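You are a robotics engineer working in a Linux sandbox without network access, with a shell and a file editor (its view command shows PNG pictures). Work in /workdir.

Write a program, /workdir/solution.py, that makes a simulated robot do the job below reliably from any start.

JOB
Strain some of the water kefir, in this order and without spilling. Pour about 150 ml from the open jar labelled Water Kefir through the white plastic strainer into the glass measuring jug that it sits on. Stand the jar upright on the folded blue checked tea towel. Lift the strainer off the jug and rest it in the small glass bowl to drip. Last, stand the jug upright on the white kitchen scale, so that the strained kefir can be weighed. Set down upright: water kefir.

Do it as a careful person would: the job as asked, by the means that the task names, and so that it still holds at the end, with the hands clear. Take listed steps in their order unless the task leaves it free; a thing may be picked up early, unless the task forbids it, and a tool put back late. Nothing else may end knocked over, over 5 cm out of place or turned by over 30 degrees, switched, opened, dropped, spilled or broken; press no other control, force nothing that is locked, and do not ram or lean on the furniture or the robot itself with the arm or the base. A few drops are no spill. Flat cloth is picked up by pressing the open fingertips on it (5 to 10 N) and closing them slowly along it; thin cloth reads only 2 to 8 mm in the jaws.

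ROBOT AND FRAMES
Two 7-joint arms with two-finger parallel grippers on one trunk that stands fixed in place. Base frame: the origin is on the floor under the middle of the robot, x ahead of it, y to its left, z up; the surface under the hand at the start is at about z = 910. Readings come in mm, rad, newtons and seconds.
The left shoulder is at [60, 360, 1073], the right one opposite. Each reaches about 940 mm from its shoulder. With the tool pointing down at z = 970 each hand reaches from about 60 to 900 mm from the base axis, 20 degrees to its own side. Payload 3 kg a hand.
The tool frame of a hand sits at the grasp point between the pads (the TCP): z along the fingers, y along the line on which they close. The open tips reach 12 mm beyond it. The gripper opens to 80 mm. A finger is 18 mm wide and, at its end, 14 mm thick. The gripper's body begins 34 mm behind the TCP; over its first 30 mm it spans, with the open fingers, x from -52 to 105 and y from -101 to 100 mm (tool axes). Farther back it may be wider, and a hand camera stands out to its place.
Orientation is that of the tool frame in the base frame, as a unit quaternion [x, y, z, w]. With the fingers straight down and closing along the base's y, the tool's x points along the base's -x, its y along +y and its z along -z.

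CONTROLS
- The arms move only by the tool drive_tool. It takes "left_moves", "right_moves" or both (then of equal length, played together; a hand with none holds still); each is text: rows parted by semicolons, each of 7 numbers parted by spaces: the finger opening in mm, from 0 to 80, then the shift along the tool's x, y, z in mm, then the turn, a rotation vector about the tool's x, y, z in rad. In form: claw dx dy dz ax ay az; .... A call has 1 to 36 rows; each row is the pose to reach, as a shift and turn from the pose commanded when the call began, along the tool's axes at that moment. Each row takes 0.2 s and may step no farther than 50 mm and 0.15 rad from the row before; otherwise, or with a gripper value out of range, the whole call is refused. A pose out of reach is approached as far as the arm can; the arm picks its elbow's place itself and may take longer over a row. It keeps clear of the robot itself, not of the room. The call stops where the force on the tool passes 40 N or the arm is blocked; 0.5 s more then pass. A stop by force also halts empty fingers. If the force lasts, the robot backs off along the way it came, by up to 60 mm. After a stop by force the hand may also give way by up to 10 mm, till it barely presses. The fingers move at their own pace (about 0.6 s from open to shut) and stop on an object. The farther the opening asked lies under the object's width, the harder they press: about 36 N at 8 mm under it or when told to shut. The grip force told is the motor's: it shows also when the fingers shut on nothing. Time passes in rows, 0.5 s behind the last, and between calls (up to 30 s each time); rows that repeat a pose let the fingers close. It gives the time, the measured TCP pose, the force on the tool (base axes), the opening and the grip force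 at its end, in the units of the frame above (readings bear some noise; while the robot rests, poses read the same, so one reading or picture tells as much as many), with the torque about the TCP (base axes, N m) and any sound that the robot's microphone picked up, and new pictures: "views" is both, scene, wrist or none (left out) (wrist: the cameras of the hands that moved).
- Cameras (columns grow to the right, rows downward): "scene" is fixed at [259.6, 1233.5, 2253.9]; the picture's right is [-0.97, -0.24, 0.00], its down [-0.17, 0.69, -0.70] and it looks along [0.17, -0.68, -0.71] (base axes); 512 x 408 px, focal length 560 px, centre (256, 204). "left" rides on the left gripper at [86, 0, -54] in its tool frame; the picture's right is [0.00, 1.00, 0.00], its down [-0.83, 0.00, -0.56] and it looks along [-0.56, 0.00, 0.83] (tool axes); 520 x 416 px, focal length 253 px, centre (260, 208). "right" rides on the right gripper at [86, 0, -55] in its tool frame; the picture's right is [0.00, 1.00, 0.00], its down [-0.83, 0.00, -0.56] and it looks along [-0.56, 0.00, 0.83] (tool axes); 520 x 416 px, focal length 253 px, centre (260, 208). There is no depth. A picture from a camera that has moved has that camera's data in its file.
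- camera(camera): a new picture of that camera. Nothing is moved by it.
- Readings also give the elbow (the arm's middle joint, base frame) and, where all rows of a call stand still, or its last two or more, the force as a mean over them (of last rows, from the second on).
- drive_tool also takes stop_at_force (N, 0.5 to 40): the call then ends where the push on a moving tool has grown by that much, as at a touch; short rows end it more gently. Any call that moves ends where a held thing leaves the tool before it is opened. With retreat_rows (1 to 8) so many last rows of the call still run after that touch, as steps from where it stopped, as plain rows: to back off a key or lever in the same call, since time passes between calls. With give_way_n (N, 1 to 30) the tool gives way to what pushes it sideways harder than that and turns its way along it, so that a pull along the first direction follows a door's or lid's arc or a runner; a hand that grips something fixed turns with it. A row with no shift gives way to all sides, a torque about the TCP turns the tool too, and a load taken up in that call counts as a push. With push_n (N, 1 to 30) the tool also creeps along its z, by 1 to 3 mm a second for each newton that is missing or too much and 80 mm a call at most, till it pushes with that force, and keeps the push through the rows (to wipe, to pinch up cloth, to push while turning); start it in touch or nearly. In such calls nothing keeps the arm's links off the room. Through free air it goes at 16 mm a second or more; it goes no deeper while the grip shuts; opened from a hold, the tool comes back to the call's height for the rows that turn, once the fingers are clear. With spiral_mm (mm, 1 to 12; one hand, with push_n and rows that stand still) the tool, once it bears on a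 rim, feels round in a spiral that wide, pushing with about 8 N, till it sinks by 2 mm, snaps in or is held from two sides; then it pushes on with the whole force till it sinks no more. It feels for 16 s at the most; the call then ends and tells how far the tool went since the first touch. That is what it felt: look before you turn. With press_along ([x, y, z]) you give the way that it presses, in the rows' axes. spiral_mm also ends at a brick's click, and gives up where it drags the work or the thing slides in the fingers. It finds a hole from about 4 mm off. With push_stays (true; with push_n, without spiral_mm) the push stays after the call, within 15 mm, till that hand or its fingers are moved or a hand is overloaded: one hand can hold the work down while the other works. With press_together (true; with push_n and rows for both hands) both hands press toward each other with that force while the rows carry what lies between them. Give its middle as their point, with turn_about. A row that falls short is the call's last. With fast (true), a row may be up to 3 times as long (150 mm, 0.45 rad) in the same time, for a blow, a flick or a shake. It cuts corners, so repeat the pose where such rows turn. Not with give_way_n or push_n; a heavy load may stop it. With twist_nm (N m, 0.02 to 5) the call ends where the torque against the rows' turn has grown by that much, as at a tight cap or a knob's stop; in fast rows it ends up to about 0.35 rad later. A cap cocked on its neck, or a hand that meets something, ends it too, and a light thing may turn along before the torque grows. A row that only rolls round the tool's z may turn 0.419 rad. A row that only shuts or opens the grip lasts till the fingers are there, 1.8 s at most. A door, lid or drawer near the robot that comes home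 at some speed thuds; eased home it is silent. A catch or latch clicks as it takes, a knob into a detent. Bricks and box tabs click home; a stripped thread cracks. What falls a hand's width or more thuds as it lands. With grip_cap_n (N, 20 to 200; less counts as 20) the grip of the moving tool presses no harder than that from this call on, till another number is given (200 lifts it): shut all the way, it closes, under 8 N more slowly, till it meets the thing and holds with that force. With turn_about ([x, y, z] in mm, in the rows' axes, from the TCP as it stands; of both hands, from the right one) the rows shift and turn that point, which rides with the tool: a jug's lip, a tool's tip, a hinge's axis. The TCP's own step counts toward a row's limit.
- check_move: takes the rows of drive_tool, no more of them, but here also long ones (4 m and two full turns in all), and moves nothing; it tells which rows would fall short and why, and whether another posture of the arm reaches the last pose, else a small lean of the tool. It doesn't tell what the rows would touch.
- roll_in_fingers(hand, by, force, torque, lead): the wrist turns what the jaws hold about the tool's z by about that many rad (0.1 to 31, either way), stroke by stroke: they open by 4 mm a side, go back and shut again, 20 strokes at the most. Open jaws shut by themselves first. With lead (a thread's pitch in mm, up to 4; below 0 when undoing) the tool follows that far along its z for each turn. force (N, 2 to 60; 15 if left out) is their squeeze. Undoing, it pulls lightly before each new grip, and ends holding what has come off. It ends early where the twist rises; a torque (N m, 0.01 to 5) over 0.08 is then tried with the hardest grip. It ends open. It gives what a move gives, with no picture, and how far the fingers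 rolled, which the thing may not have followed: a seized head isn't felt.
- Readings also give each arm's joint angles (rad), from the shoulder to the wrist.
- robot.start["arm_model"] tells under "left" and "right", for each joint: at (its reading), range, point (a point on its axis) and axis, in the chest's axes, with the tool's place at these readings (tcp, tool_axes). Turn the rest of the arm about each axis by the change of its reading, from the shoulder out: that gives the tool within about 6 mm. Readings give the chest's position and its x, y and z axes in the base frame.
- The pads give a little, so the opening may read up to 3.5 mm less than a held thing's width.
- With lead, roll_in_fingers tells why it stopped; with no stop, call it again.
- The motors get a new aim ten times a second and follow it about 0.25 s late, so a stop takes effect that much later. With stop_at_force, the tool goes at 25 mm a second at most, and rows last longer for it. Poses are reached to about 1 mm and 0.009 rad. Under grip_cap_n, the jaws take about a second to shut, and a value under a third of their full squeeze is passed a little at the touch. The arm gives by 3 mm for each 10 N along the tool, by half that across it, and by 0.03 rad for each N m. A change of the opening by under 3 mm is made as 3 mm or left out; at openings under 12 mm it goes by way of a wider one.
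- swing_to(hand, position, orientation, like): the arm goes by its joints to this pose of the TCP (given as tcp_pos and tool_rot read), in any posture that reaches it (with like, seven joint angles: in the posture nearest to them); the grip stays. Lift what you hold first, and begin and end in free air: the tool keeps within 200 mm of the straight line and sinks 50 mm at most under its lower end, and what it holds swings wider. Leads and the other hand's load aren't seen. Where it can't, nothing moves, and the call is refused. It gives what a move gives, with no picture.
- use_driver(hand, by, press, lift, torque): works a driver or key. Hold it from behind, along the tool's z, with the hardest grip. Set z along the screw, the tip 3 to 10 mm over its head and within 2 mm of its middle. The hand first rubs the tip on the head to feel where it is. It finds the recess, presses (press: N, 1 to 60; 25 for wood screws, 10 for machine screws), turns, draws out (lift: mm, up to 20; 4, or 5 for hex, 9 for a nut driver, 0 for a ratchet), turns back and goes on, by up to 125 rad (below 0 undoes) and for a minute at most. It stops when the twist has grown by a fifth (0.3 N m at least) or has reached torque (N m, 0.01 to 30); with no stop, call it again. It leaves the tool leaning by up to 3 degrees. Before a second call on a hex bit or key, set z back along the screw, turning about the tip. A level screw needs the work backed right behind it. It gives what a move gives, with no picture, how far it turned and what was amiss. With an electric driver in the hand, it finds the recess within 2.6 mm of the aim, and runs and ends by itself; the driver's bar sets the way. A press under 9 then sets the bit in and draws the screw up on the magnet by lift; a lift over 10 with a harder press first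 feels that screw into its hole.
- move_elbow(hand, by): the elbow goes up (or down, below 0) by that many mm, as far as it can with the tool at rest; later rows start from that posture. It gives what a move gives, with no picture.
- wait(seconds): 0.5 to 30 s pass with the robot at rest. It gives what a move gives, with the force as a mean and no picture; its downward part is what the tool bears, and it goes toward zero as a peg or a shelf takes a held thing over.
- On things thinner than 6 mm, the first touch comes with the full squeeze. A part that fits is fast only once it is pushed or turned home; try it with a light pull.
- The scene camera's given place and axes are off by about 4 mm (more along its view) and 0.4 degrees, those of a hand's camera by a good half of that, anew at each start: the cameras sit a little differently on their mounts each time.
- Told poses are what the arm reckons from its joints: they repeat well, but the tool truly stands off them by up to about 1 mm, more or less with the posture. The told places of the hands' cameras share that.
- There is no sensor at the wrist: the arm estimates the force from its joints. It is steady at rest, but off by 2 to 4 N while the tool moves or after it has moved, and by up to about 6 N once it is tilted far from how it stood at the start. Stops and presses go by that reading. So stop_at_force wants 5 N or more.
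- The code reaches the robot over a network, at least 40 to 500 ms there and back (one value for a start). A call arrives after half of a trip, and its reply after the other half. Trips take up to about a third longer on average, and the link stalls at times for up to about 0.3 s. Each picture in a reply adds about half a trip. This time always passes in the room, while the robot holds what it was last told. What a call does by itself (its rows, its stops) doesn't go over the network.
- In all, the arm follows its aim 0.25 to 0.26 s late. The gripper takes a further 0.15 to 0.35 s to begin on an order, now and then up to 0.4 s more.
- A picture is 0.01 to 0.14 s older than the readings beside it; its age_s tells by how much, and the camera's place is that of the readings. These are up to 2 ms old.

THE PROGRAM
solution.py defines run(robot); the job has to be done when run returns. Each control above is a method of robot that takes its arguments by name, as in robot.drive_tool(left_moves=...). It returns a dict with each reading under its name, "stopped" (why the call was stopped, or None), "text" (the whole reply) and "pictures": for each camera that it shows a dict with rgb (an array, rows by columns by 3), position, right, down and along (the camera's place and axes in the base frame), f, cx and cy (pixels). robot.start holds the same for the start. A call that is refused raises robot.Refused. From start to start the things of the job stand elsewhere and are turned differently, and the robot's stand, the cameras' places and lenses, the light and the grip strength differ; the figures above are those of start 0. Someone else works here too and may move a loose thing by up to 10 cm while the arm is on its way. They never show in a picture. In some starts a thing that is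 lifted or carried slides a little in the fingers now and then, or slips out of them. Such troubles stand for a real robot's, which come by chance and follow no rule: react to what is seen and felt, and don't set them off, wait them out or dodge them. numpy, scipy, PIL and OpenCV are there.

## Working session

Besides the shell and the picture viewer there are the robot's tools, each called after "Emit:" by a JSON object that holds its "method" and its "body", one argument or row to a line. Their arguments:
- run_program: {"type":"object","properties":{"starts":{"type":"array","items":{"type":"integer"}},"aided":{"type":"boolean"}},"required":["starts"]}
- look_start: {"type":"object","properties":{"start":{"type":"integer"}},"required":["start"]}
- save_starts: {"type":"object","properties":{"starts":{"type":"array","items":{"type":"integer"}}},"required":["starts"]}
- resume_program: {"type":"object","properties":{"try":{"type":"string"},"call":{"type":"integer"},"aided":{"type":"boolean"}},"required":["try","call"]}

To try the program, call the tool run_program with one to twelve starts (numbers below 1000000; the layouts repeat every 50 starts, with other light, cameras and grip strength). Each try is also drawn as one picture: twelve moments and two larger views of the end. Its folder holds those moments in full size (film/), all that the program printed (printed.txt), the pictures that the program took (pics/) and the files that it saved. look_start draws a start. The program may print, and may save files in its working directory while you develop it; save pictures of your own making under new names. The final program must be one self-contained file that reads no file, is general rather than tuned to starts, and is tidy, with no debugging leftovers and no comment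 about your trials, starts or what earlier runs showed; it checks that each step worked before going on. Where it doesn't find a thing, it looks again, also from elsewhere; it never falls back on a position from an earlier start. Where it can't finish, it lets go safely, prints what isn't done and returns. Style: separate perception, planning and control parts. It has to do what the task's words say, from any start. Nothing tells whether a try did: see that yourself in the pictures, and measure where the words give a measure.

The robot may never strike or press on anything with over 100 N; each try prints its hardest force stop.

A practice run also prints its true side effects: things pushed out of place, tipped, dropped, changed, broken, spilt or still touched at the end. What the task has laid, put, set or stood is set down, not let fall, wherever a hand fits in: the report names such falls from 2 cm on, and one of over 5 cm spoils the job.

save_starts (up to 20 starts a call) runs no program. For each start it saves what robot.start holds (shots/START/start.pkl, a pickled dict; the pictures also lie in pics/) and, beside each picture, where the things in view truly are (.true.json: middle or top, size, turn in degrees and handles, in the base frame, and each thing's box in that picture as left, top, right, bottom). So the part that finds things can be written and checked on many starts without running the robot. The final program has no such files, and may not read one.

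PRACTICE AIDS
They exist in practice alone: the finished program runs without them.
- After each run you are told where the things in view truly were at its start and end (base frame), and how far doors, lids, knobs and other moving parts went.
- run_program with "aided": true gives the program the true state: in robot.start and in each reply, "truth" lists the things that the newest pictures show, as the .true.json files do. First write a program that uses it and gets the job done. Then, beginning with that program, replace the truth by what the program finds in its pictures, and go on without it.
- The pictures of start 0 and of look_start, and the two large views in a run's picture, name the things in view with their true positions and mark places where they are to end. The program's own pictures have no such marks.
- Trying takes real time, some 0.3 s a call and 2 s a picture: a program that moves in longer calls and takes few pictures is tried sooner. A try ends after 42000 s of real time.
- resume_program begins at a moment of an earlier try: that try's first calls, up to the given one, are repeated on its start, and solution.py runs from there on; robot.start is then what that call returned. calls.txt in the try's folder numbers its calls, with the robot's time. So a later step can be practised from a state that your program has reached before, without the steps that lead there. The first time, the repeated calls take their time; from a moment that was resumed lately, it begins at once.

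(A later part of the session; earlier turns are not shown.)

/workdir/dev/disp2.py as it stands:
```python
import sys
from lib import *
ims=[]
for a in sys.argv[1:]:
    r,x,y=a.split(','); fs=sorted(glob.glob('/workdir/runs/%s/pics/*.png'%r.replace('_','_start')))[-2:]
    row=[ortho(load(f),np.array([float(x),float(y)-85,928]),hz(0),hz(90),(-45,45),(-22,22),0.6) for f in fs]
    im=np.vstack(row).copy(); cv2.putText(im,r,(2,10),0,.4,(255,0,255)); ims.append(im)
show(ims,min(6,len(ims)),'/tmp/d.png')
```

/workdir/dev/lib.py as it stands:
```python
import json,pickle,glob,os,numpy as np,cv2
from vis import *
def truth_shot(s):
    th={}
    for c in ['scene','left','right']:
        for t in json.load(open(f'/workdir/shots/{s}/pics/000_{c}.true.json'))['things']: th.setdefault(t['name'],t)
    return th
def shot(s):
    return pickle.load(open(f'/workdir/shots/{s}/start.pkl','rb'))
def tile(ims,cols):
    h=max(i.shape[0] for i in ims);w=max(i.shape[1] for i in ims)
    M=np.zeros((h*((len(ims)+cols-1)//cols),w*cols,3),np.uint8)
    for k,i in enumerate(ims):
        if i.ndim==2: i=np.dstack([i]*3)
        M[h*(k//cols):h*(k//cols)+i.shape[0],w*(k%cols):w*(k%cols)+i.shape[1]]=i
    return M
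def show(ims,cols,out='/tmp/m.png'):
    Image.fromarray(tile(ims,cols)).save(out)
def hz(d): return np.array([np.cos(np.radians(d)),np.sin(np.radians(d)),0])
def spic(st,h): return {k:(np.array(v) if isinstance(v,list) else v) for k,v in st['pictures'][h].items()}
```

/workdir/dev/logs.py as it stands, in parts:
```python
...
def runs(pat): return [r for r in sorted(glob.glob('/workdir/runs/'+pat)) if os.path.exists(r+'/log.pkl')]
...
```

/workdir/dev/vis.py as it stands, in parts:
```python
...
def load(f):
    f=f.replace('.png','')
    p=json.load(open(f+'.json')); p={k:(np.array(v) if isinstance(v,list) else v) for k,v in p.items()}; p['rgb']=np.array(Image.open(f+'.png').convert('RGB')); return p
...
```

```bash
cd /workdir/dev; cmp final.py ../solution.py && echo clean; cat logs.py | head -40; cat ev.py | head -60
```

```text
clean
import pickle,glob,os,sys,numpy as np
from vis import load
_idx={}
def index(run):
    if run not in _idx:
        f=run+'/idx.pkl'
        if not os.path.exists(f):
            d={}
            for p in sorted(glob.glob(run+'/pics/*.png')): d[int(load(p)['rgb'].astype(np.int64).sum())]=p
            pickle.dump(d,open(f,'wb'))
        _idx[run]=pickle.load(open(f,'rb'))
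    return _idx[run]
def getlog(run):
    L=pickle.load(open(run+'/log.pkl','rb')); I=index(run)
    for e in L: e['files']=[I.get(k) for k in e.get('keys',[])]; e['run']=run
    return L
def runs(pat): return [r for r in sorted(glob.glob('/workdir/runs/'+pat)) if os.path.exists(r+'/log.pkl')]
def G():
    g={}; exec(compile(open('/workdir/dev/final.py').read(),'final.py','exec'),g); return g
if __name__=='__main__':
    for r in runs(sys.argv[1]):
        print(r[14:])
        for e in getlog(r):
            c=e['call']; fs=[os.path.basename(f)[:-4] if f else None for f in e['files']]
            if c=='stop': print(' stop %.0f'%e['t'],e['text'][:80])
            elif c=='note': print(' note %.0f'%e['t'],e['what'],e['name'],e['rel'],e['w'],e['truth'] and e['truth'].get('tilt'),fs[0])
            elif c=='level': print(' L%.0f/%s'%(e['res'],e['jar'] and e['jar']['tilt']),end='')
            elif c in('neck','read'): pass
            else:
                tr=e['truth']; r_=e['res']
                print(' %s %.0f %s'%(c,e['t'],e['by']),'none' if not r_ else (np.round(r_[0][:2]-tr[0][:2],1),int(r_[0][2]),int(r_[1]-tr[1]) if c in('strainer','scale') else '',round(r_[2],2)) if tr else 'notruth',fs[0])
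from logs import *
from lib import *
from multiprocessing import Pool
from collections import defaultdict
g=G(); V=lambda f:g['View'](load(f))
HALF={'jar':84,'bowl':30,'jug':48,'strainer':17,'towel':9,'scale':9}
def one(e):
    S=g['SEARCHES'][e['call']]; g['SEARCHES'][e['call']]=S._replace(least=-9,heights=S.heights if e['heights'] is None else e['heights'])
    r=g['find'](e['call'],[V(f) for f in e['files']],e['area']); g['SEARCHES'][e['call']]=S
    tr=e['truth']; tr=(tr[0]-3.5*hz(tr[1]),tr[1]) if e['call']=='strainer' and e['run'][14:17]<'019' else tr; d=r.pos-tr[0]-[0,0,HALF[e['call']]]; per={'towel':90,'jar':1e-3,'bowl':1e-3}.get(e['call'],360)
    return e,d,(r.yaw-tr[1]+per/2)%per-per/2,r.score
if __name__=='__main__':
    names=sys.argv[1].split(','); E=[e for p in sys.argv[2:] for r in runs(p) for e in getlog(r) if e['call'] in HALF and (e['call'] in names or names==['all']) and e['truth'] and all(e['files']) and e['files']]
    R=defaultdict(list)
    with Pool(2) as P:
        for e,d,y,sc in P.imap(one,E): R[e['call'],e['by']].append((np.hypot(*d[:2]),d,y,sc,e))
    for k in sorted(R):
        a=R[k]; D=np.array([x[1] for x in a]); n=np.array([x[0] for x in a]); sc=np.array([x[3] for x in a]); y=np.array([x[2] for x in a])
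        print(*k,len(a),'bias',np.round(np.median(D,0)[:2],1),'err %.1f/%.1f'%(np.median(n),n.max()),'yaw %.0f..%.0f'%(y.min(),y.max()),'score %.2f/%.2f'%(sc.min(),np.median(sc)),'badz',int((np.abs(D[:,2])>8).sum()),[(x[4]['run'][14:].replace('start',''),int(x[4]['t']),int(x[0])) for x in a if x[0]>(9 if k[1]!='survey' else 15)][:6])
```

View /workdir/runs/027_start43/film.png

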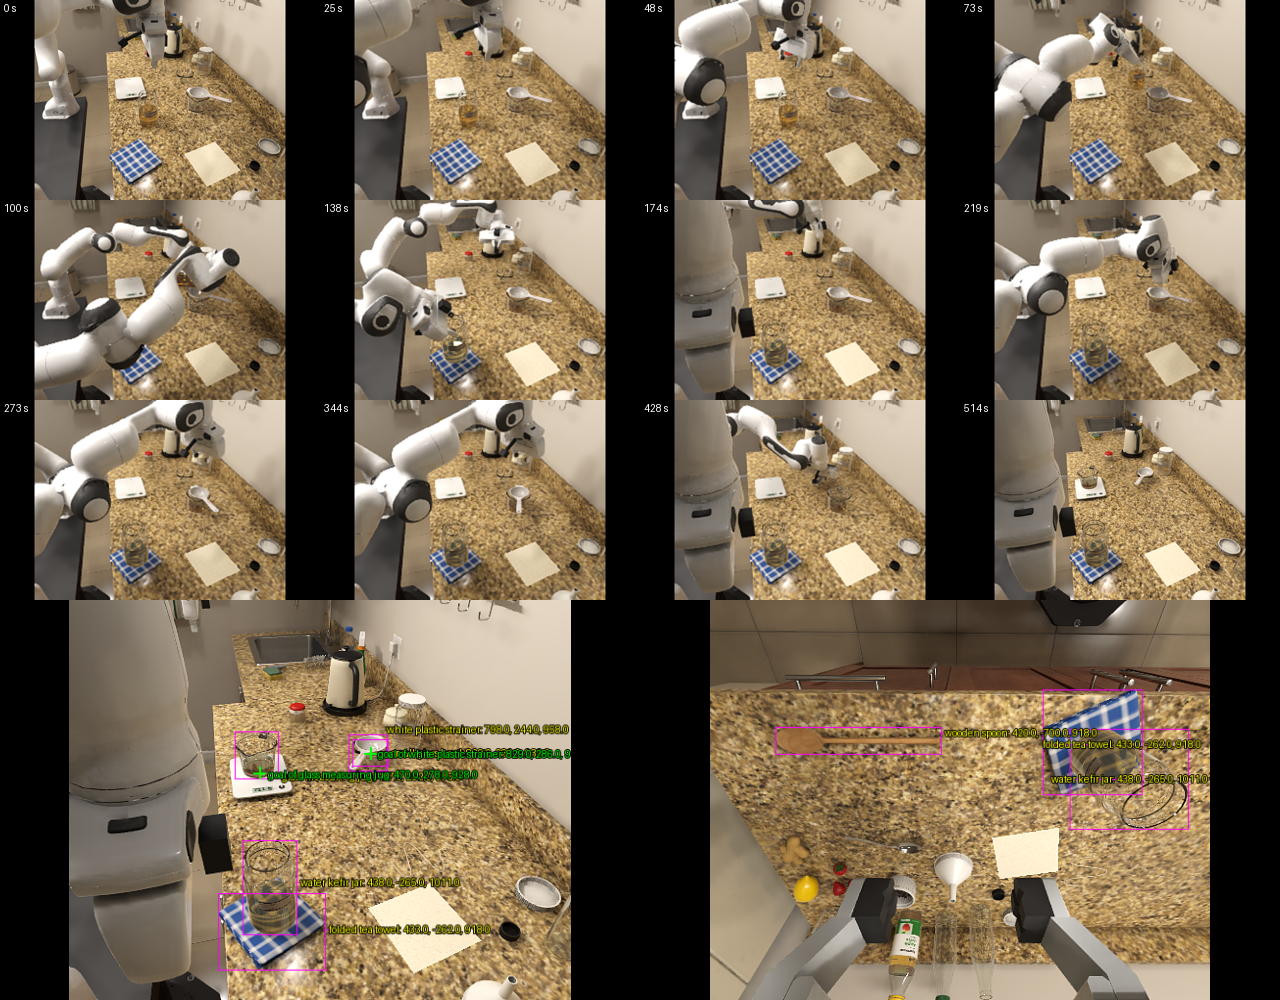

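```bash
cd /workdir/dev; export OMP_NUM_THREADS=1; python3 logs.py '027*' | cut -c1-200 | grep -v survey | head -60; python3 disp2.py 027_43,470,260; awk 'length>120' final.py | wc -l
```

```text
027_start43
 strainer 43 locate (array([ 3. , -2.2]), 1013, 359, np.float64(0.75)) 044_right
 jar 50 locate (array([ 3.7, -1.4]), 1078, '', 0.64) 058_right
 note 65 closed jar [53.1  1.  60.9] 78.7 0 071_right
 note 84 propped jar [54.4 -0.7 59.9] 78.7 1 083_right
 L0/56 L0/58 L0/60 L0/62 L0/64 L0/66 L0/69 L0/71 L0/73 L119/75 L108/67 L113/67 L108/67 L150/70 L150/70 L150/70 note 126 back jar [55.5 -1.8 60. ] 77.7 2 125_right
 towel 142 watch (array([-4.1, -0.5]), 927, '', np.float64(0.58)) 133_left
 note 142 over jar [53.7 -1.  61.1] 77.7 1 134_right
 stop 148 stopped in row 19 (right hand): the force on the tool changed by as much as was 
 jar 163 locate (array([ 3.4, -2.5]), 1095, '', 0.6) 146_right
 bowl 174 locate (array([ 6.2, -1.2]), 969, '', 0.33) 162_left
 strainer 182 locate (array([ 3. , -1.4]), 1013, 359, np.float64(0.81)) 177_left
 strainer 198 locate (array([ 3.1, -2.3]), 1013, 359, np.float64(0.75)) 199_right
 note 226 closed strainer [35.4 -2.3 -1. ] 20.3 0 272_right
 note 230 over strainer [36.1 -3.2 -1.3] 20.3 0 275_right
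 strainer 254 locate (array([ 3.7, -2.1]), 1013, 359, np.float64(0.78)) 297_left
 strainer 270 locate (array([ 3.1, -2.8]), 1013, 359, np.float64(0.75)) 318_right
 note 300 closed strainer [36.  -5.   8.8] 20.1 1 392_right
 note 304 over strainer [36.3 -6.1  8.9] 20.1 1 395_right
 strainer 328 locate (array([ 1.8, -1.3]), 1013, 359, np.float64(0.65)) 417_left
 strainer 344 locate (array([ 1.5, -2.1]), 1013, 359, np.float64(0.67)) 437_right
 note 357 closed strainer [-24.8   0.6  29.6] 19.4 4 455_right
 note 362 over strainer [-24.    0.9  28.3] 19.4 4 458_right
 strainer 386 locate (array([ 3.8, -2.5]), 1013, 0, np.float64(0.72)) 479_left
 note 397 closed strainer [-18.9   0.6  23.3] 19.0 0 491_left
 bowl 414 watch (array([ 6. , -1.4]), 969, '', 0.31) 504_right
 note 417 over strainer [-19.8  -0.5  23.3] 19.0 1 506_left
 strainer 441 locate (array([ 3.6, -0.9]), 976, 359, np.float64(0.81)) 526_left
 scale 446 locate (array([ 3.8, -0.8]), 928, 0, np.float64(0.91)) 531_left
 jug 455 locate (array([1.3, 0.7]), 1006, '', np.float64(0.71)) 546_left
 note 467 closed jug [16.2 49.4 28.1] 5.9 0 555_left
 scale 485 watch (array([ 5.3, -0.7]), 928, 180, np.float64(0.59)) 565_right
 note 485 over jug [16.3 48.9 29.9] 5.5 3 566_left
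 stop 490 stopped in row 17 (left hand): the force on the tool changed by as much as was a
 jug 509 locate (array([10. , -1.3]), 1024, '', np.float64(0.92)) 577_left
0
```

View /tmp/d.png

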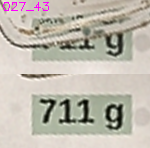

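Emit:
{"method": "run_program", "body": {
  "starts": [46,47,48,49],
  "aided": false
}}

```text
start 46: the program ran to its end; ended at 371 s after 244 calls; force stops 0; side effects: none; picture: runs/028_start46/film.png
truly, at the start (base frame, mm): water kefir jar middle [305.0, -106.0, 994.0], turned 21.0 degrees; glass measuring jug middle [658.0, -36.0, 958.0], turned 60.0 degrees; folded tea towel middle [358.0, -445.0, 918.0], turned -89.0 degrees; white plastic strainer middle [691.0, -85.0, 996.0], turned -40.0 degrees; small glass bowl middle [605.0, 256.0, 939.0], turned -12.0 degrees; kitchen scale pan top [320.0, 228.0, 928.0], turned 0.0 degrees; white jar lid middle [840.0, 310.0, 1073.0], turned -82.0 degrees; sugar water jar middle [840.0, 310.0, 994.0], turned -82.0 degrees; cotton string middle [642.0, -224.0, 911.0]; kitchen scale tare button middle [375.0, 124.0, 929.0], slid to -0.0 (shut 0.0, open 2.0)
truly, at the end (base frame, mm): water kefir jar middle [367.0, -440.0, 1011.0], turned 20.0 degrees; glass measuring jug middle [324.0, 244.0, 976.0], turned 63.0 degrees; folded tea towel middle [358.0, -445.0, 918.0], turned -89.0 degrees; white plastic strainer middle [615.0, 205.0, 958.0], turned -75.0 degrees; small glass bowl middle [605.0, 256.0, 939.0], turned -11.0 degrees; kitchen scale pan top [320.0, 228.0, 928.0], turned 0.0 degrees; dial middle [510.0, 590.0, 958.0], turned to 0.0 degrees (shut 0.0, open 355.0); kitchen timer middle [510.0, 590.0, 927.0], turned -80.0 degrees
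truly, parts that move: kitchen scale tare button slides from 0 (shut) to 2 (open) mm: -0 at the start, -0 to -0 on the way, -0 at the end; kettle lid turns from 0 (shut) to 82 (open) degrees: -0 at the start, -0 to -0 on the way, -0 at the end; dial turns from 0 (shut) to 355 (open) degrees: 0 at the start, 0 to 0 on the way, 0 at the end; kettle switch turns from 0 (shut) to 14 (open) degrees: 0 at the start, 0 to 0 on the way, 0 at the end; top left unit drawer slides from 0 (shut) to 475 (open) mm: 0 at the start, 0 to 0 on the way, 0 at the end
Setback: the left hand was held up: out of reach
The jug holds about 162 ml. Done.

start 47: the program ran to its end; ended at 353 s after 247 calls; force stops 0; side effects: none; picture: runs/028_start47/film.png
truly, at the start (base frame, mm): water kefir jar middle [534.0, 205.0, 994.0], turned 102.0 degrees; glass measuring jug middle [658.0, 14.0, 958.0], turned 60.0 degrees; folded tea towel middle [340.0, -197.0, 918.0], turned 67.0 degrees; white plastic strainer middle [691.0, -35.0, 996.0], turned -40.0 degrees; small glass bowl middle [575.0, 361.0, 939.0], turned -154.0 degrees; kitchen scale pan top [320.0, 278.0, 928.0], turned 0.0 degrees; white jar lid middle [840.0, 360.0, 1073.0], turned -82.0 degrees; sugar water jar middle [840.0, 360.0, 994.0], turned -82.0 degrees; kettle lid middle [721.0, 704.0, 1125.0], turned to -0.0 degrees (shut 0.0, open 82.0); dial middle [510.0, 640.0, 958.0], turned to 0.0 degrees (shut 0.0, open 355.0); sugar bowl lid middle [850.0, 490.0, 986.0], turned -90.0 degrees; kettle switch middle [624.0, 652.0, 948.0], turned to 0.0 degrees (shut 0.0, open 14.0); kitchen scale tare button middle [375.0, 174.0, 929.0], slid to -0.0 (shut 0.0, open 2.0); kitchen scale middle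 [320.0, 260.0, 919.0], turned 0.0 degrees; kitchen timer middle [510.0, 640.0, 927.0], turned -80.0 degrees; kettle middle [720.0, 676.0, 1024.0], turned -90.0 degrees
truly, at the end (base frame, mm): water kefir jar middle [341.0, -196.0, 1011.0], turned 101.0 degrees; glass measuring jug middle [332.0, 290.0, 976.0], turned 29.0 degrees; folded tea towel middle [340.0, -197.0, 918.0], turned 67.0 degrees; white plastic strainer middle [576.0, 305.0, 964.0], turned -90.0 degrees; small glass bowl middle [575.0, 361.0, 939.0], turned -153.0 degrees; kitchen scale pan top [320.0, 278.0, 928.0], turned 0.0 degrees; dial middle [510.0, 640.0, 958.0], turned to 0.0 degrees (shut 0.0, open 355.0); kitchen timer middle [510.0, 640.0, 927.0], turned -80.0 degrees; wooden spoon middle [270.0, -700.0, 918.0], turned -90.0 degrees
truly, parts that move: kettle lid turns from 0 (shut) to 82 (open) degrees: -0 at the start, -0 to -0 on the way, -0 at the end; dial turns from 0 (shut) to 355 (open) degrees: 0 at the start, 0 to 0 on the way, 0 at the end; kettle switch turns from 0 (shut) to 14 (open) degrees: 0 at the start, 0 to 0 on the way, 0 at the end; kitchen scale tare button slides from 0 (shut) to 2 (open) mm: -0 at the start, -0 to -0 on the way, -0 at the end
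Setback: the jar has slid in the fingers
The jug holds about 146 ml. Done.

start 48: the program ran to its end; ended at 319 s after 210 calls; force stops 0; side effects: none; picture: runs/028_start48/film.png
truly, at the start (base frame, mm): water kefir jar middle [466.0, -122.0, 994.0], turned 70.0 degrees; glass measuring jug middle [708.0, 14.0, 958.0], turned 60.0 degrees; folded tea towel middle [352.0, -361.0, 918.0], turned -135.0 degrees; white plastic strainer middle [741.0, -35.0, 996.0], turned -40.0 degrees; small glass bowl middle [636.0, 243.0, 939.0], turned 5.0 degrees; kitchen scale pan top [370.0, 278.0, 928.0], turned 0.0 degrees; kitchen scale tare button middle [425.0, 174.0, 929.0], slid to -0.0 (shut 0.0, open 2.0); kitchen scale middle [370.0, 260.0, 919.0], turned 0.0 degrees; muslin jar cover middle [630.0, -340.0, 910.0], its own corners [[535.0, -278.0, 910.0], [568.0, -435.0, 910.0], [725.0, -402.0, 910.0], [692.0, -245.0, 910.0]], 100% lying open; cotton string middle [692.0, -174.0, 911.0]; white jar lid middle [890.0, 360.0, 1073.0], turned -82.0 degrees
truly, at the end (base frame, mm): water kefir jar middle [357.0, -364.0, 1011.0], turned 19.0 degrees; glass measuring jug middle [374.0, 298.0, 976.0], turned 59.0 degrees; folded tea towel middle [353.0, -360.0, 918.0], turned -135.0 degrees; white plastic strainer middle [626.0, 194.0, 958.0], turned -99.0 degrees; small glass bowl middle [636.0, 243.0, 939.0], turned 5.0 degrees; kitchen scale pan top [370.0, 278.0, 928.0], turned 0.0 degrees; dial middle [560.0, 640.0, 958.0], turned to 0.0 degrees (shut 0.0, open 355.0); wooden spoon middle [320.0, -700.0, 918.0], turned -90.0 degrees; kitchen timer middle [560.0, 640.0, 927.0], turned -80.0 degrees
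truly, parts that move: kitchen scale tare button slides from 0 (shut) to 2 (open) mm: -0 at the start, -0 to -0 on the way, -0 at the end; dial turns from 0 (shut) to 355 (open) degrees: 0 at the start, 0 to 0 on the way, 0 at the end; kettle switch turns from 0 (shut) to 14 (open) degrees: 0 at the start, 0 to 0 on the way, 0 at the end; kettle lid turns from 0 (shut) to 82 (open) degrees: -0 at the start, -0 to -0 on the way, -0 at the end
The jug holds about 148 ml. Done.

start 49: the program ran to its end; ended at 439 s after 326 calls; force stops 0; side effects: none; picture: runs/028_start49/film.png
truly, at the start (base frame, mm): water kefir jar middle [421.0, -139.0, 994.0], turned 45.0 degrees; glass measuring jug middle [708.0, 14.0, 958.0], turned 60.0 degrees; folded tea towel middle [349.0, -412.0, 918.0], turned -8.0 degrees; white plastic strainer middle [741.0, -35.0, 996.0], turned -40.0 degrees; small glass bowl middle [574.0, 457.0, 939.0], turned -11.0 degrees; kitchen scale pan top [370.0, 278.0, 928.0], turned 0.0 degrees; kitchen scale tare button middle [425.0, 174.0, 929.0], slid to -0.0 (shut 0.0, open 2.0); white jar lid middle [890.0, 360.0, 1073.0], turned -82.0 degrees; kitchen scale middle [370.0, 260.0, 919.0], turned 0.0 degrees; sugar water jar middle [890.0, 360.0, 994.0], turned -82.0 degrees; cotton string middle [692.0, -175.0, 911.0]
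truly, at the end (base frame, mm): water kefir jar middle [346.0, -412.0, 1011.0], turned 88.0 degrees; glass measuring jug middle [375.0, 290.0, 976.0], turned 46.0 degrees; folded tea towel middle [349.0, -413.0, 918.0], turned -8.0 degrees; white plastic strainer middle [592.0, 406.0, 964.0], turned -70.0 degrees; small glass bowl middle [574.0, 457.0, 939.0], turned -11.0 degrees; kitchen scale pan top [370.0, 278.0, 928.0], turned 0.0 degrees; dial middle [560.0, 640.0, 958.0], turned to 0.0 degrees (shut 0.0, open 355.0); wooden spoon middle [320.0, -700.0, 918.0], turned -90.0 degrees; kitchen timer middle [560.0, 640.0, 927.0], turned -80.0 degrees
truly, parts that move: kitchen scale tare button slides from 0 (shut) to 2 (open) mm: -0 at the start, -0 to -0 on the way, -0 at the end; dial turns from 0 (shut) to 355 (open) degrees: 0 at the start, 0 to 0 on the way, 0 at the end; kettle lid turns from 0 (shut) to 82 (open) degrees: -0 at the start, -0 to -0 on the way, -0 at the end; kettle switch turns from 0 (shut) to 14 (open) degrees: 0 at the start, 0 to 0 on the way, 0 at the end
Setback: the jar has slid in the fingers
Setback: the jar has slid in the fingers
Setback: the jug has slid in the fingers
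The jug holds about 153 ml. Done.
```

```bash
cd /workdir/dev; export OMP_NUM_THREADS=1; python3 disp2.py 028_46,320,210 028_47,320,260 028_48,370,260 028_49,370,260; python3 - <<'E'
from PIL import Image
W=Image.new('RGB',(1280,800))
for k,s in enumerate((46,47,48,49)):
    im=Image.open(f'/workdir/runs/028_start{s}/film.png').crop((0,600,640,1000)); W.paste(im,(640*(k%2),400*(k//2)))
W.save('/tmp/m.png')
E
for s in 46 47 48 49; do ls /workdir/runs/028_start$s/pics/*.png | tail -12 | xargs -n1 basename | tr '\n' ' '; echo; done
```

```text
200_left.png 202_left.png 205_left.png 220_right.png 235_left.png 237_left.png 246_left.png 248_left.png 251_left.png 265_right.png 276_left.png 278_left.png 
205_left.png 217_right.png 229_left.png 232_left.png 237_left.png 239_left.png 245_left.png 248_left.png 251_left.png 267_right.png 279_left.png 281_left.png 
164_left.png 176_right.png 189_left.png 191_left.png 197_left.png 199_left.png 208_left.png 211_left.png 214_left.png 228_right.png 239_left.png 241_left.png 
294_left.png 304_left.png 306_left.png 309_left.png 324_left.png 326_left.png 335_left.png 338_left.png 341_left.png 354_right.png 365_left.png 367_left.png 
```

View /tmp/d.png

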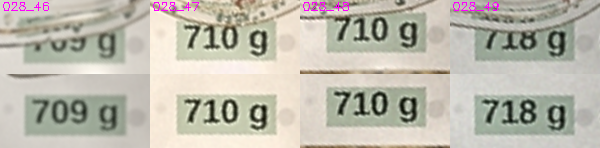

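View /tmp/m.png

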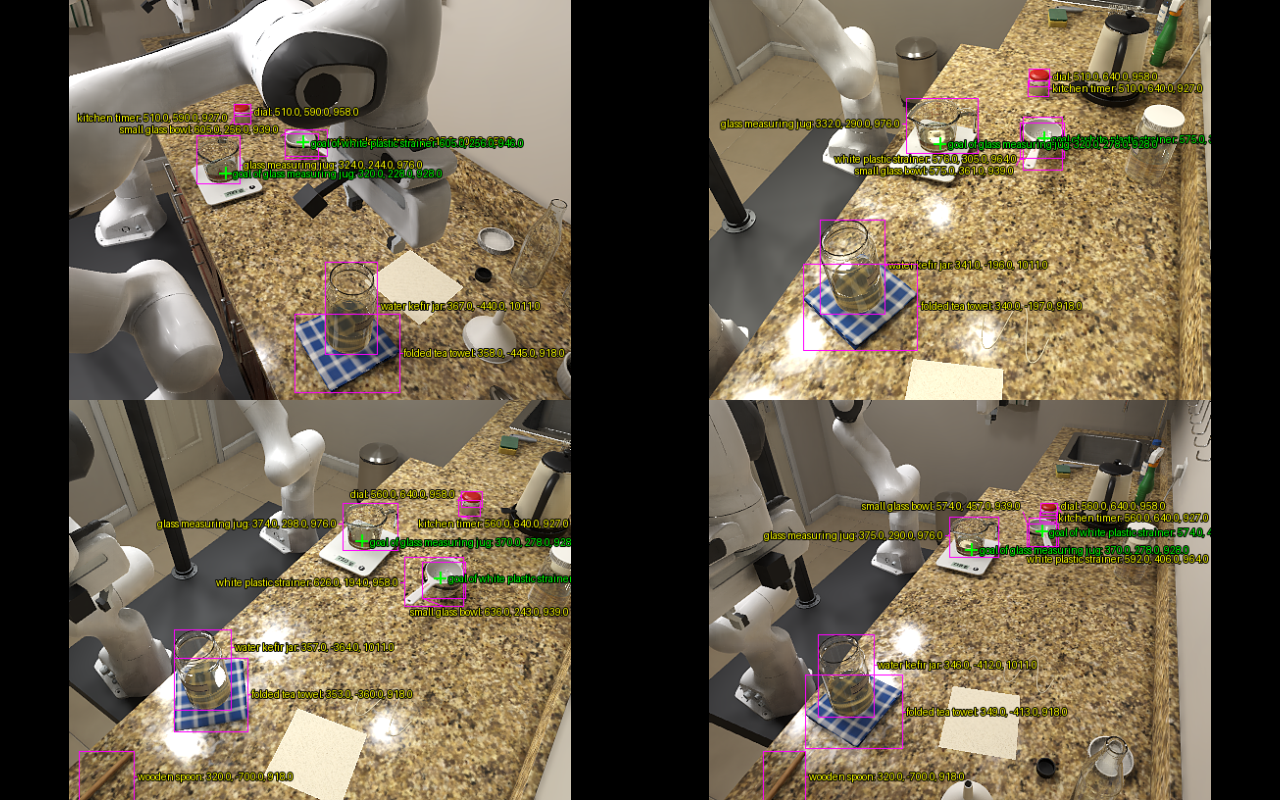

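```bash
cd /workdir/dev; export OMP_NUM_THREADS=1; cat > t28.py <<'E'
import sys,glob,numpy as np,cv2
from vis import load
from lib import show
from PIL import Image
def crop(f,P,half=110,size=300):
    p=load(f); d=np.array(P)-p['position']; z=d@p['along']; u=p['cx']+p['f']*d@p['right']/z; v=p['cy']+p['f']*d@p['down']/z; h=half*p['f']/z
    if z<0 or not(0<u<520 and 0<v<416): return None
    im=np.array(Image.fromarray(p['rgb'].astype(np.uint8)).crop((int(u-h),int(v-h),int(u+h),int(v+h))).resize((size,size),Image.BICUBIC)); cv2.putText(im,f[-13:-4],(3,14),0,.5,(255,0,255)); return im
if __name__=='__main__':
    ims=[]
    for s,P,ns in((47,(575,350,969),('217_right','229_left','232_left','267_right')),(49,(578,445,969),('294_left','304_left','306_left','354_right')),(48,(634,232,969),('176_right','189_left','191_left','228_right'))):
        for n in ns:
            c=crop(f'/workdir/runs/028_start{s}/pics/{n}.png',P); ims.append(c if c is not None else np.zeros((300,300,3),np.uint8))
    show(ims,4)
E
python3 t28.py; grep -h "strainer middle" /dev/null; cat src/b2_things.py
```

```text
# ---- One finder for each thing: views, an area and the height of its top ---------------

def find_jar(views, area, z):
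    return find_ring(views, JAR_RIM, area, z)


def find_bowl(views, area, z):
    return find_ring(views, BOWL_RIM, area, z)


def find_jug(views, area, z):
    """The kefir tells the jug, the faint rim its exact place, and the white around it that it is on the scale."""
    kefir = find_ring(views, KEFIR_IN_JUG, area, z)
    rim = find_ring(views, JUG_RIM, area_around(kefir.pos, 8.0), z).pos
    about_foot = rim - JUG_HEIGHT * UP + np.array([60.0, 68.0, 76.0])[:, None, None] * SPOKES
    on_white = np.mean([view.sample(view.white, about_foot)[0] for view in views]) > 0.35
    right_height = on_white == (z > COUNTER + JUG_HEIGHT + SCALE_HEIGHT / 2)
    return Found(rim, find_jug_handle(views, rim), kefir.score * right_height)


def find_strainer(views, area, z):
    return find_outline(views, STRAINER, area, z)


def find_towel(views, area, z):
    return find_outline(views, TOWEL, area, z)


def find_scale(views, area, z):
    """The scale, its yaw pointing away from the end that has the display and the key."""
    scale = find_outline(views, SCALE, area, z)
    end = np.mgrid[72:98:2.0, -30:60:2.0, 0:1].reshape(3, -1).T[None] * [-1.0, -1.0, 0.0]

    def marks(yaw):
        sampled = [view.sample(view.light, scale.pos + end @ turn(UP, yaw).T) for view in views]
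        return max((light[seen].std() for light, seen in sampled if seen.all()), default=0.0)

    return scale._replace(yaw=max((scale.yaw, scale.yaw + 180.0), key=marks))


def find_jug_handle(views, centre):
    """The azimuth of the jug's handle, whose thick glass takes the amber out of the counter behind it."""
    azimuths = np.arange(0.0, 360.0, 2.0)
    points = centre - 5.0 * UP + np.arange(74.0, 106.0, 2.0)[:, None, None] * headings(azimuths)
    total, count = 0.0, 0.0
    for view in views:
        amber, seen = view.sample(view.amber, points)
        seen &= view.sample(blur(view.white, 2.0), points)[0] < 0.1
        total, count = total + (np.median(amber) - amber) * seen, count + seen
    grey = total.sum(axis=0) / np.maximum(count.sum(axis=0), 0.7 * count.sum(axis=0).max() + 1)
    return float(azimuths[np.argmax(gaussian_filter1d(grey, 2.5, mode="wrap"))])


# ---- The jar's neck, from the side ------------------------------------------------------

LEAST_NECK_SCORE = 0.3


def find_neck(view, expected):
    """The jar's rim near this place, seen from just below: the outermost thin dark arc."""
    thin = blur(view.light, 3.0) - blur(view.light, 0.8)
    line, busy = np.clip(thin / 0.1, -1.0, 1.0), np.clip(np.abs(thin) / 0.1, 0.0, 1.0)
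    ahead = azimuth_of(expected - view.position)
    axes = turn(UP, ahead)
    arc = expected + JAR_RIM.radius * headings(ahead + np.arange(110.0, 251.0, 2.0))

    def fit(shifts):
        points = arc + (np.atleast_2d(shifts) @ axes.T)[:, None]
        beyond = sum(view.sample(busy, points + up * UP)[0] for up in (3.0, 5.0)) / 2
        return (view.sample(line, points)[0] - beyond).mean(axis=1)

    grid = np.mgrid[-12:13:2.0, -10:10.1:1.0, -16:6:0.5].reshape(3, -1).T
    shift, score = polish(lambda guess: fit(guess)[0], grid[np.argmax(fit(grid))], [1.5, 0.6, 0.4])
    return Found(expected + axes @ shift, 0.0, score)


def rim_sag(view, expected):
    """How far the rim of the held jar lies under its expected place, or None if it can't be made out."""
    neck = find_neck(view, expected)
    if neck.score < LEAST_NECK_SCORE:
        return None
    reach, found = (distance(view.position, centre) - JAR_RIM.radius for centre in (expected, neck.pos))
    return expected[2] - view.position[2] - (neck.pos[2] - view.position[2]) * reach / found


def middle_between_edges(view, centre, across, heights, reach, outside):
    """How far along `across` from centre lies the middle of two upright edges that are a neck's width apart.

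    outside is 1 where it is lighter beyond the edges and -1 where it is darker.
    """
    edges = []
    for side in (-1.0, 1.0):
        offsets = side * (JAR_NECK_RADIUS + np.arange(-reach, reach, 0.2))
        points = centre + heights[:, None, None] * UP + offsets[:, None] * across
        rise = outside * gaussian_filter1d(np.median(view.sample(view.light, points)[0], axis=0), 2.0, order=1)
        edges.append(offsets[np.argmax(rise)])
    return np.mean(edges)


def neck_off_centre(view, rim, tool):
    """How far the neck lies along the tool's y from the middle of the open pads, both in one picture."""
    across = tool.rot[:, 1]
    neck = middle_between_edges(view, rim, across, np.arange(-18.0, -2.0, 0.5), 4.0, 1.0)
    pads = middle_between_edges(view, backed_off(tool, -9.0).pos, across, np.arange(0.0, 8.0, 0.5), 8.0, -1.0)
    return (rim - tool.pos) @ across + neck - pads


# ---- The level in the jug, from the side ------------------------------------------------

def read_level(view, empty, centre):
    """The millilitres in the jug, against a view of it empty; 0 while there is too little to tell.

    The kefir shows as a band that lacks blue, and the floor under it as a thin dark line.
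    """
    step = 0.25
    heights = np.arange(-6.0, 60.0, step)
    sides = headings(azimuth_of(view.position - centre) + np.arange(-30.0, 30.0, 0.6))
    wall = at_height(centre, COUNTER) + heights[:, None, None] * UP + (47.0 + 0.094 * heights)[:, None, None] * sides

    def profile(source, image):
        return np.median(source.sample(image, wall)[0], axis=1)

    light = profile(view, view.light)
    floor = np.argmax(gaussian_filter1d(light, 0.4 / step, order=1) * (np.abs(heights - 9.0) < 9.0))
    lack = (profile(view, view.amber - 0.5 * view.light) - profile(empty, empty.amber - 0.5 * empty.light))
    lack -= np.median(lack[heights > 50.0])
    gain = np.cumsum(lack[floor:] - 0.25)
    if gain.max() - gain[:np.argmax(gain) + 1].min() < 0.5 / step:
        return 0.0
    return max(0.0, 6.76 * step * np.argmax(gain) - 4.0)


# The finder, the least score that counts, the heights at which the thing's top may be (first
# that at the start, then that at the end) and how far above it a close look is taken.
Search = namedtuple("Search", "finder least heights range")
SEARCHES = {
    "jar": Search(find_jar, 0.2, COUNTER + JAR_HEIGHT + np.array([0.0, TOWEL_HEIGHT]), 210.0),
    "jug": Search(find_jug, 0.45, COUNTER + JUG_HEIGHT + np.array([0.0, SCALE_HEIGHT]), 230.0),
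    "strainer": Search(find_strainer, 0.35, COUNTER + STRAINER_ABOVE_RIM + np.array([JUG_HEIGHT, BOWL_HEIGHT]), 260.0),
    "bowl": Search(find_bowl, 0.22, [COUNTER + BOWL_HEIGHT], 270.0),
    "towel": Search(find_towel, 0.25, [COUNTER + TOWEL_HEIGHT], 380.0),
    "scale": Search(find_scale, 0.47, [COUNTER + SCALE_HEIGHT], 380.0),
}
MOVED = 16.0                                       # a thing seen this far off its place has been moved


def find(name, views, area):
    """The thing's best match at any of its heights, or None."""
    search = SEARCHES[name]
    found = max((search.finder(views, area, z) for z in search.heights), key=lambda match: match.score)
    return found if found.score >= search.least else None


def is_still_there(name, view, known):
    """Whether one view bears out a known place. A match right there may be fainter than a new find."""
    search = SEARCHES[name]
    found = search.finder([view], area_around(known.pos, 30.0), known.pos[2])
    return found.score >= 0.65 * search.least and distance(found.pos, known.pos) <= MOVED
```

View /tmp/m.png

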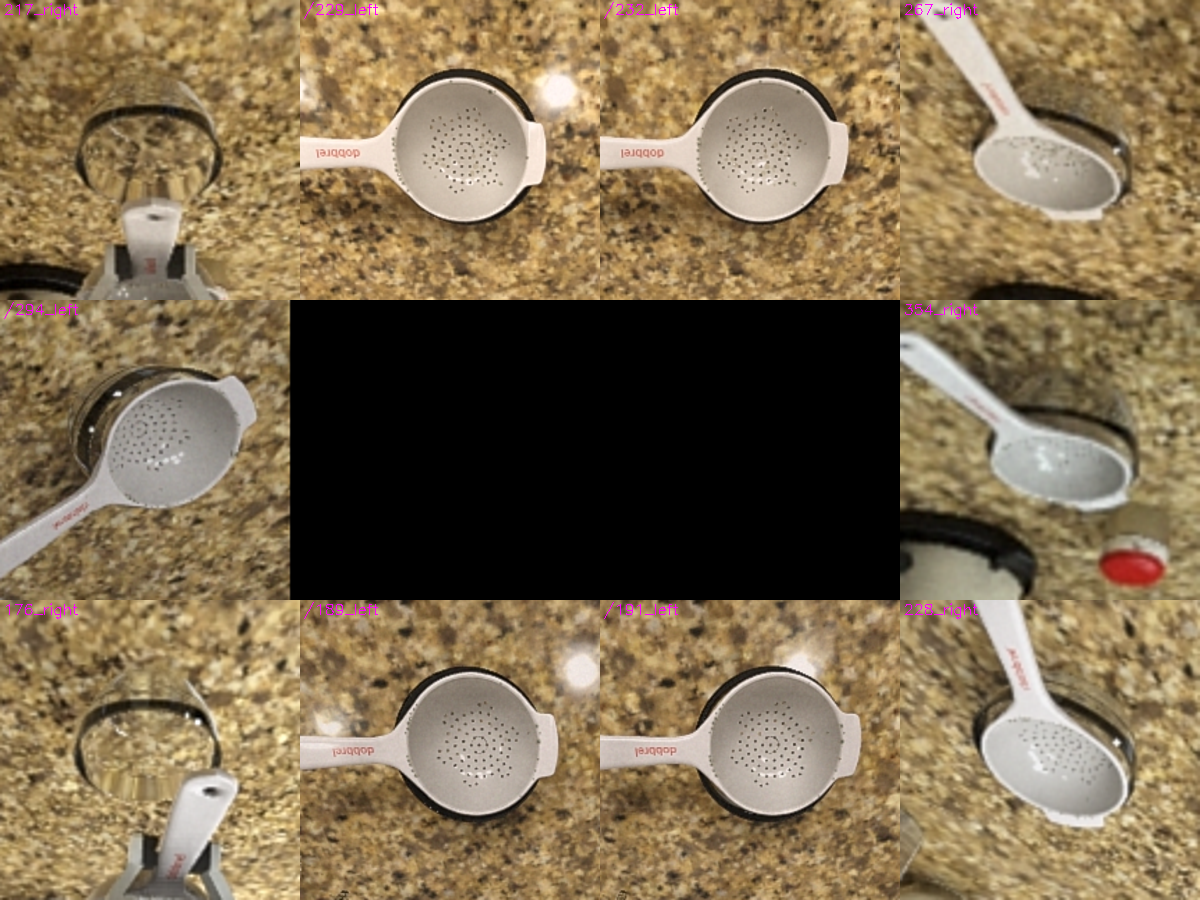

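```bash
cd /workdir/dev; export OMP_NUM_THREADS=1; cat > t29.py <<'E'
from logs import *
from lib import hz
for r in runs('0[12]*'):
    L=pickle.load(open(r+'/log.pkl','rb')); ov=None; bowl=None; cl=None
    for i,e in enumerate(L):
        if e['call']=='bowl' and e['truth']: bowl=e
        if e['call']=='note' and e['name']=='strainer':
            if e['what']=='closed': cl=e
            else: ov=e; stop=any(x['call']=='stop' for x in L[i:i+3])
        if e['call']=='strainer' and e.get('raw') and e['raw']['centre'][2]<980 and ov and bowl and ov['truth']:
            t=e['raw']; h=hz(t['yaw']); n=hz(t['yaw']+90); b=bowl['truth'][0]; c=np.array(t['centre'])-53.5*h-b
            o=ov['truth']; co=np.array(o['centre'])-53.5*hz(o['yaw'])-b
            print(r[14:],'end z',t['centre'][2],'tilt',t.get('tilt'),'along/side %.1f %.1f'%(c@h,c@n),'| over along/side %.1f %.1f z %.0f'%(co@h,co@n,o['centre'][2]),'tilt',o.get('tilt'),'slid',np.round(ov['rel']-cl['rel'],0),'stop',stop); break
E
python3 t29.py
```

```text
015_start0 end z 958.0 tilt 0 along/side -1.5 4.2 | over along/side 0.6 4.2 z 1056 tilt 3 slid [-1. -0.  3.] stop False
015_start1 end z 958.0 tilt 0 along/side -3.3 -2.3 | over along/side -4.6 -0.7 z 1060 tilt 0 slid [1. 0. 0.] stop False
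015_start12 end z 958.0 tilt 0 along/side -4.2 -1.1 | over along/side -1.6 -0.8 z 1057 tilt 2 slid [ 0. -0.  1.] stop False
016_start10 end z 964.0 tilt 3 along/side -0.1 1.7 | over along/side 1.3 1.6 z 1056 tilt 4 slid [-4.  0.  4.] stop True
016_start11 end z 958.0 tilt 0 along/side -1.3 0.2 | over along/side -7.0 -1.9 z 1059 tilt 1 slid [0. 1. 1.] stop False
016_start17 end z 958.0 tilt 1 along/side -1.3 -0.2 | over along/side -2.2 -0.5 z 1060 tilt 0 slid [0. 0. 1.] stop False
016_start2 end z 964.0 tilt 3 along/side 1.8 2.4 | over along/side 1.8 2.4 z 1058 tilt 4 slid [ 2. -0. -1.] stop True
016_start24 end z 958.0 tilt 0 along/side -4.3 2.1 | over along/side -5.7 2.2 z 1057 tilt 0 slid [ 1. -1.  0.] stop False
016_start3 end z 958.0 tilt 0 along/side -3.5 -0.1 | over along/side -3.5 -0.1 z 1060 tilt 0 slid [-2.  1.  1.] stop False
016_start5 end z 958.0 tilt 0 along/side -1.8 0.8 | over along/side -0.3 1.2 z 1061 tilt 1 slid [-0. -1.  0.] stop False
016_start7 end z 964.0 tilt 3 along/side -0.3 1.2 | over along/side -0.3 1.2 z 1059 tilt 1 slid [ 0. -0.  1.] stop True
019_start13 end z 964.0 tilt 3 along/side 0.3 2.6 | over along/side 1.2 2.3 z 983 tilt 0 slid [-1. -0.  1.] stop False
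019_start16 end z 958.0 tilt 1 along/side 1.9 0.1 | over along/side 3.7 -0.6 z 979 tilt 6 slid [-3. -0.  6.] stop False
019_start23 end z 964.0 tilt 3 along/side 3.3 2.1 | over along/side 3.3 2.1 z 983 tilt 0 slid [ 0.  0. -0.] stop True
019_start27 end z 964.0 tilt 3 along/side 7.7 1.7 | over along/side 8.4 2.8 z 983 tilt 0 slid [-1.  0.  1.] stop False
019_start4 end z 964.0 tilt 3 along/side -0.7 3.0 | over along/side 0.3 2.6 z 983 tilt 0 slid [0. 1. 1.] stop False
019_start6 end z 964.0 tilt 3 along/side 0.9 1.4 | over along/side 1.9 1.0 z 984 tilt 0 slid [-0.  0.  1.] stop True
020_start1 end z 958.0 tilt 0 along/side -2.5 2.1 | over along/side -1.7 11.0 z 985 tilt 0 slid [ 1. -0.  0.] stop False
020_start14 end z 958.0 tilt 0 along/side -2.4 -1.4 | over along/side -1.1 -1.8 z 983 tilt 1 slid [-0.  0.  0.] stop False
020_start16 end z 958.0 tilt 1 along/side -1.9 1.4 | over along/side -2.2 0.5 z 985 tilt 0 slid [-0.  0.  0.] stop False
020_start28 end z 964.0 tilt 3 along/side -0.4 -0.2 | over along/side 1.5 -0.9 z 984 tilt 0 slid [0. 0. 0.] stop True
020_start8 end z 958.0 tilt 0 along/side -1.3 -0.8 | over along/side -1.3 -0.8 z 984 tilt 0 slid [1. 1. 0.] stop False
027_start43 end z 958.0 tilt 0 along/side -1.3 1.4 | over along/side -3.6 7.9 z 983 tilt 1 slid [-1. -1.  0.] stop False
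```

```bash
cd /workdir/runs; awk '{printf "%s:%s%s ",$1,$2,substr($4,1,2)}' 028_start46/calls.txt | sed 's/ch / /g' | tr ' ' '\n' | awk -F: '$1>95 && $1<200' | tr '\n' ' '; echo; python3 - <<'E'
import glob,json
for f in sorted(glob.glob('/workdir/runs/028_start46/pics/*.json')):
    n=int(f.split('/')[-1][:3])
    if 110<n<206: d=json.load(open(f)); print(f.split('/')[-1],d['position'],d['along'])
E
```

```text
96:135.9dr 97:136.2ca 98:141.1dr 99:142.8dr 100:145.0sw 101:146.5dr 102:148.8dr 103:149.1 104:150.6dr 105:150.8 106:154.8dr 107:155.0ca 108:156.7dr 109:156.9ca 110:160.4sw 111:160.6 112:164.7dr 113:164.9ca 114:166.6dr 115:166.8ca 116:167.2 117:168.6dr 118:168.8 119:169.0 120:169.2 121:169.4 122:169.7 123:169.9 124:170.1 125:172.9dr 126:173.1ca 127:174.8dr 128:175.0ca 129:175.6 130:177.4dr 131:177.6ca 132:179.9dr 133:182.4dr 134:184.6dr 135:187.1dr 136:188.4dr 137:188.7 138:193.8dr 139:194.0 140:199.1dr 141:199.3ca 142:202.2dr 143:206.3dr 144:208.5dr 145:211.6sw 146:213.2dr 147:215.5dr 148:215.8 149:218.1dr 150:218.3 151:224.2dr 152:224.5ca 153:226.1dr 154:226.3ca 155:227.0 156:228.3dr 157:228.6 158:231.5dr 159:231.7ca 160:233.4dr 161:233.6ca 162:234.1 163:234.3 164:234.5 165:234.7 166:234.9 167:235.2 168:235.4 169:238.9dr 170:239.2ca 171:240.8dr 172:241.0ca 173:241.4 174:245.8dr 175:246.0ca 176:248.3dr 177:250.8dr 178:252.9dr 179:255.0dr 180:255.3 181:255.5 182:259.5dr 183:260.6dr 184:261.9dr 185:264.5dr 186:264.7 187:270.2dr 188:270.4ca 189:274.8dr 190:277.5sw 191:284.3dr 192:290.5dr 193:292.6dr 194:294.2dr 195:296.5dr 196:296.7 197:299.1dr 198:302.6sw 199:302.8 
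117_left.json [356.4, 155.2, 1376.9] [-0.0051, -0.9233, -0.384]
129_right.json [344.1, -407.4, 1305.2] [0.3271, -0.0936, -0.9404]
131_right.json [324.0, -474.0, 1305.1] [0.3276, -0.0936, -0.9402]
136_left.json [591.1, 294.1, 1237.1] [0.3115, -0.0582, -0.9484]
139_left.json [577.6, 225.6, 1237.1] [0.3118, -0.0583, -0.9484]
150_left.json [578.0, 39.8, 1270.7] [0.4938, -0.3422, -0.7994]
152_left.json [537.4, -17.5, 1270.5] [0.4937, -0.3423, -0.7994]
156_left.json [603.7, -12.7, 1165.0] [0.5979, -0.5123, -0.6165]
168_right.json [604.2, -103.0, 1250.8] [-0.0026, 0.9169, -0.399]
181_left.json [594.2, 296.9, 1234.8] [0.31, -0.0522, -0.9493]
183_left.json [581.5, 227.7, 1234.4] [0.31, -0.0522, -0.9493]
188_left.json [317.3, 250.3, 1307.7] [0.2538, -0.1437, -0.9565]
190_left.json [282.1, 189.6, 1307.4] [0.2539, -0.1435, -0.9566]
200_left.json [578.0, 40.2, 1233.4] [0.5208, -0.365, -0.7717]
202_left.json [537.1, -17.5, 1233.2] [0.5214, -0.3645, -0.7716]
205_left.json [623.0, 61.9, 1168.7] [-0.1924, -0.5336, -0.8236]
```

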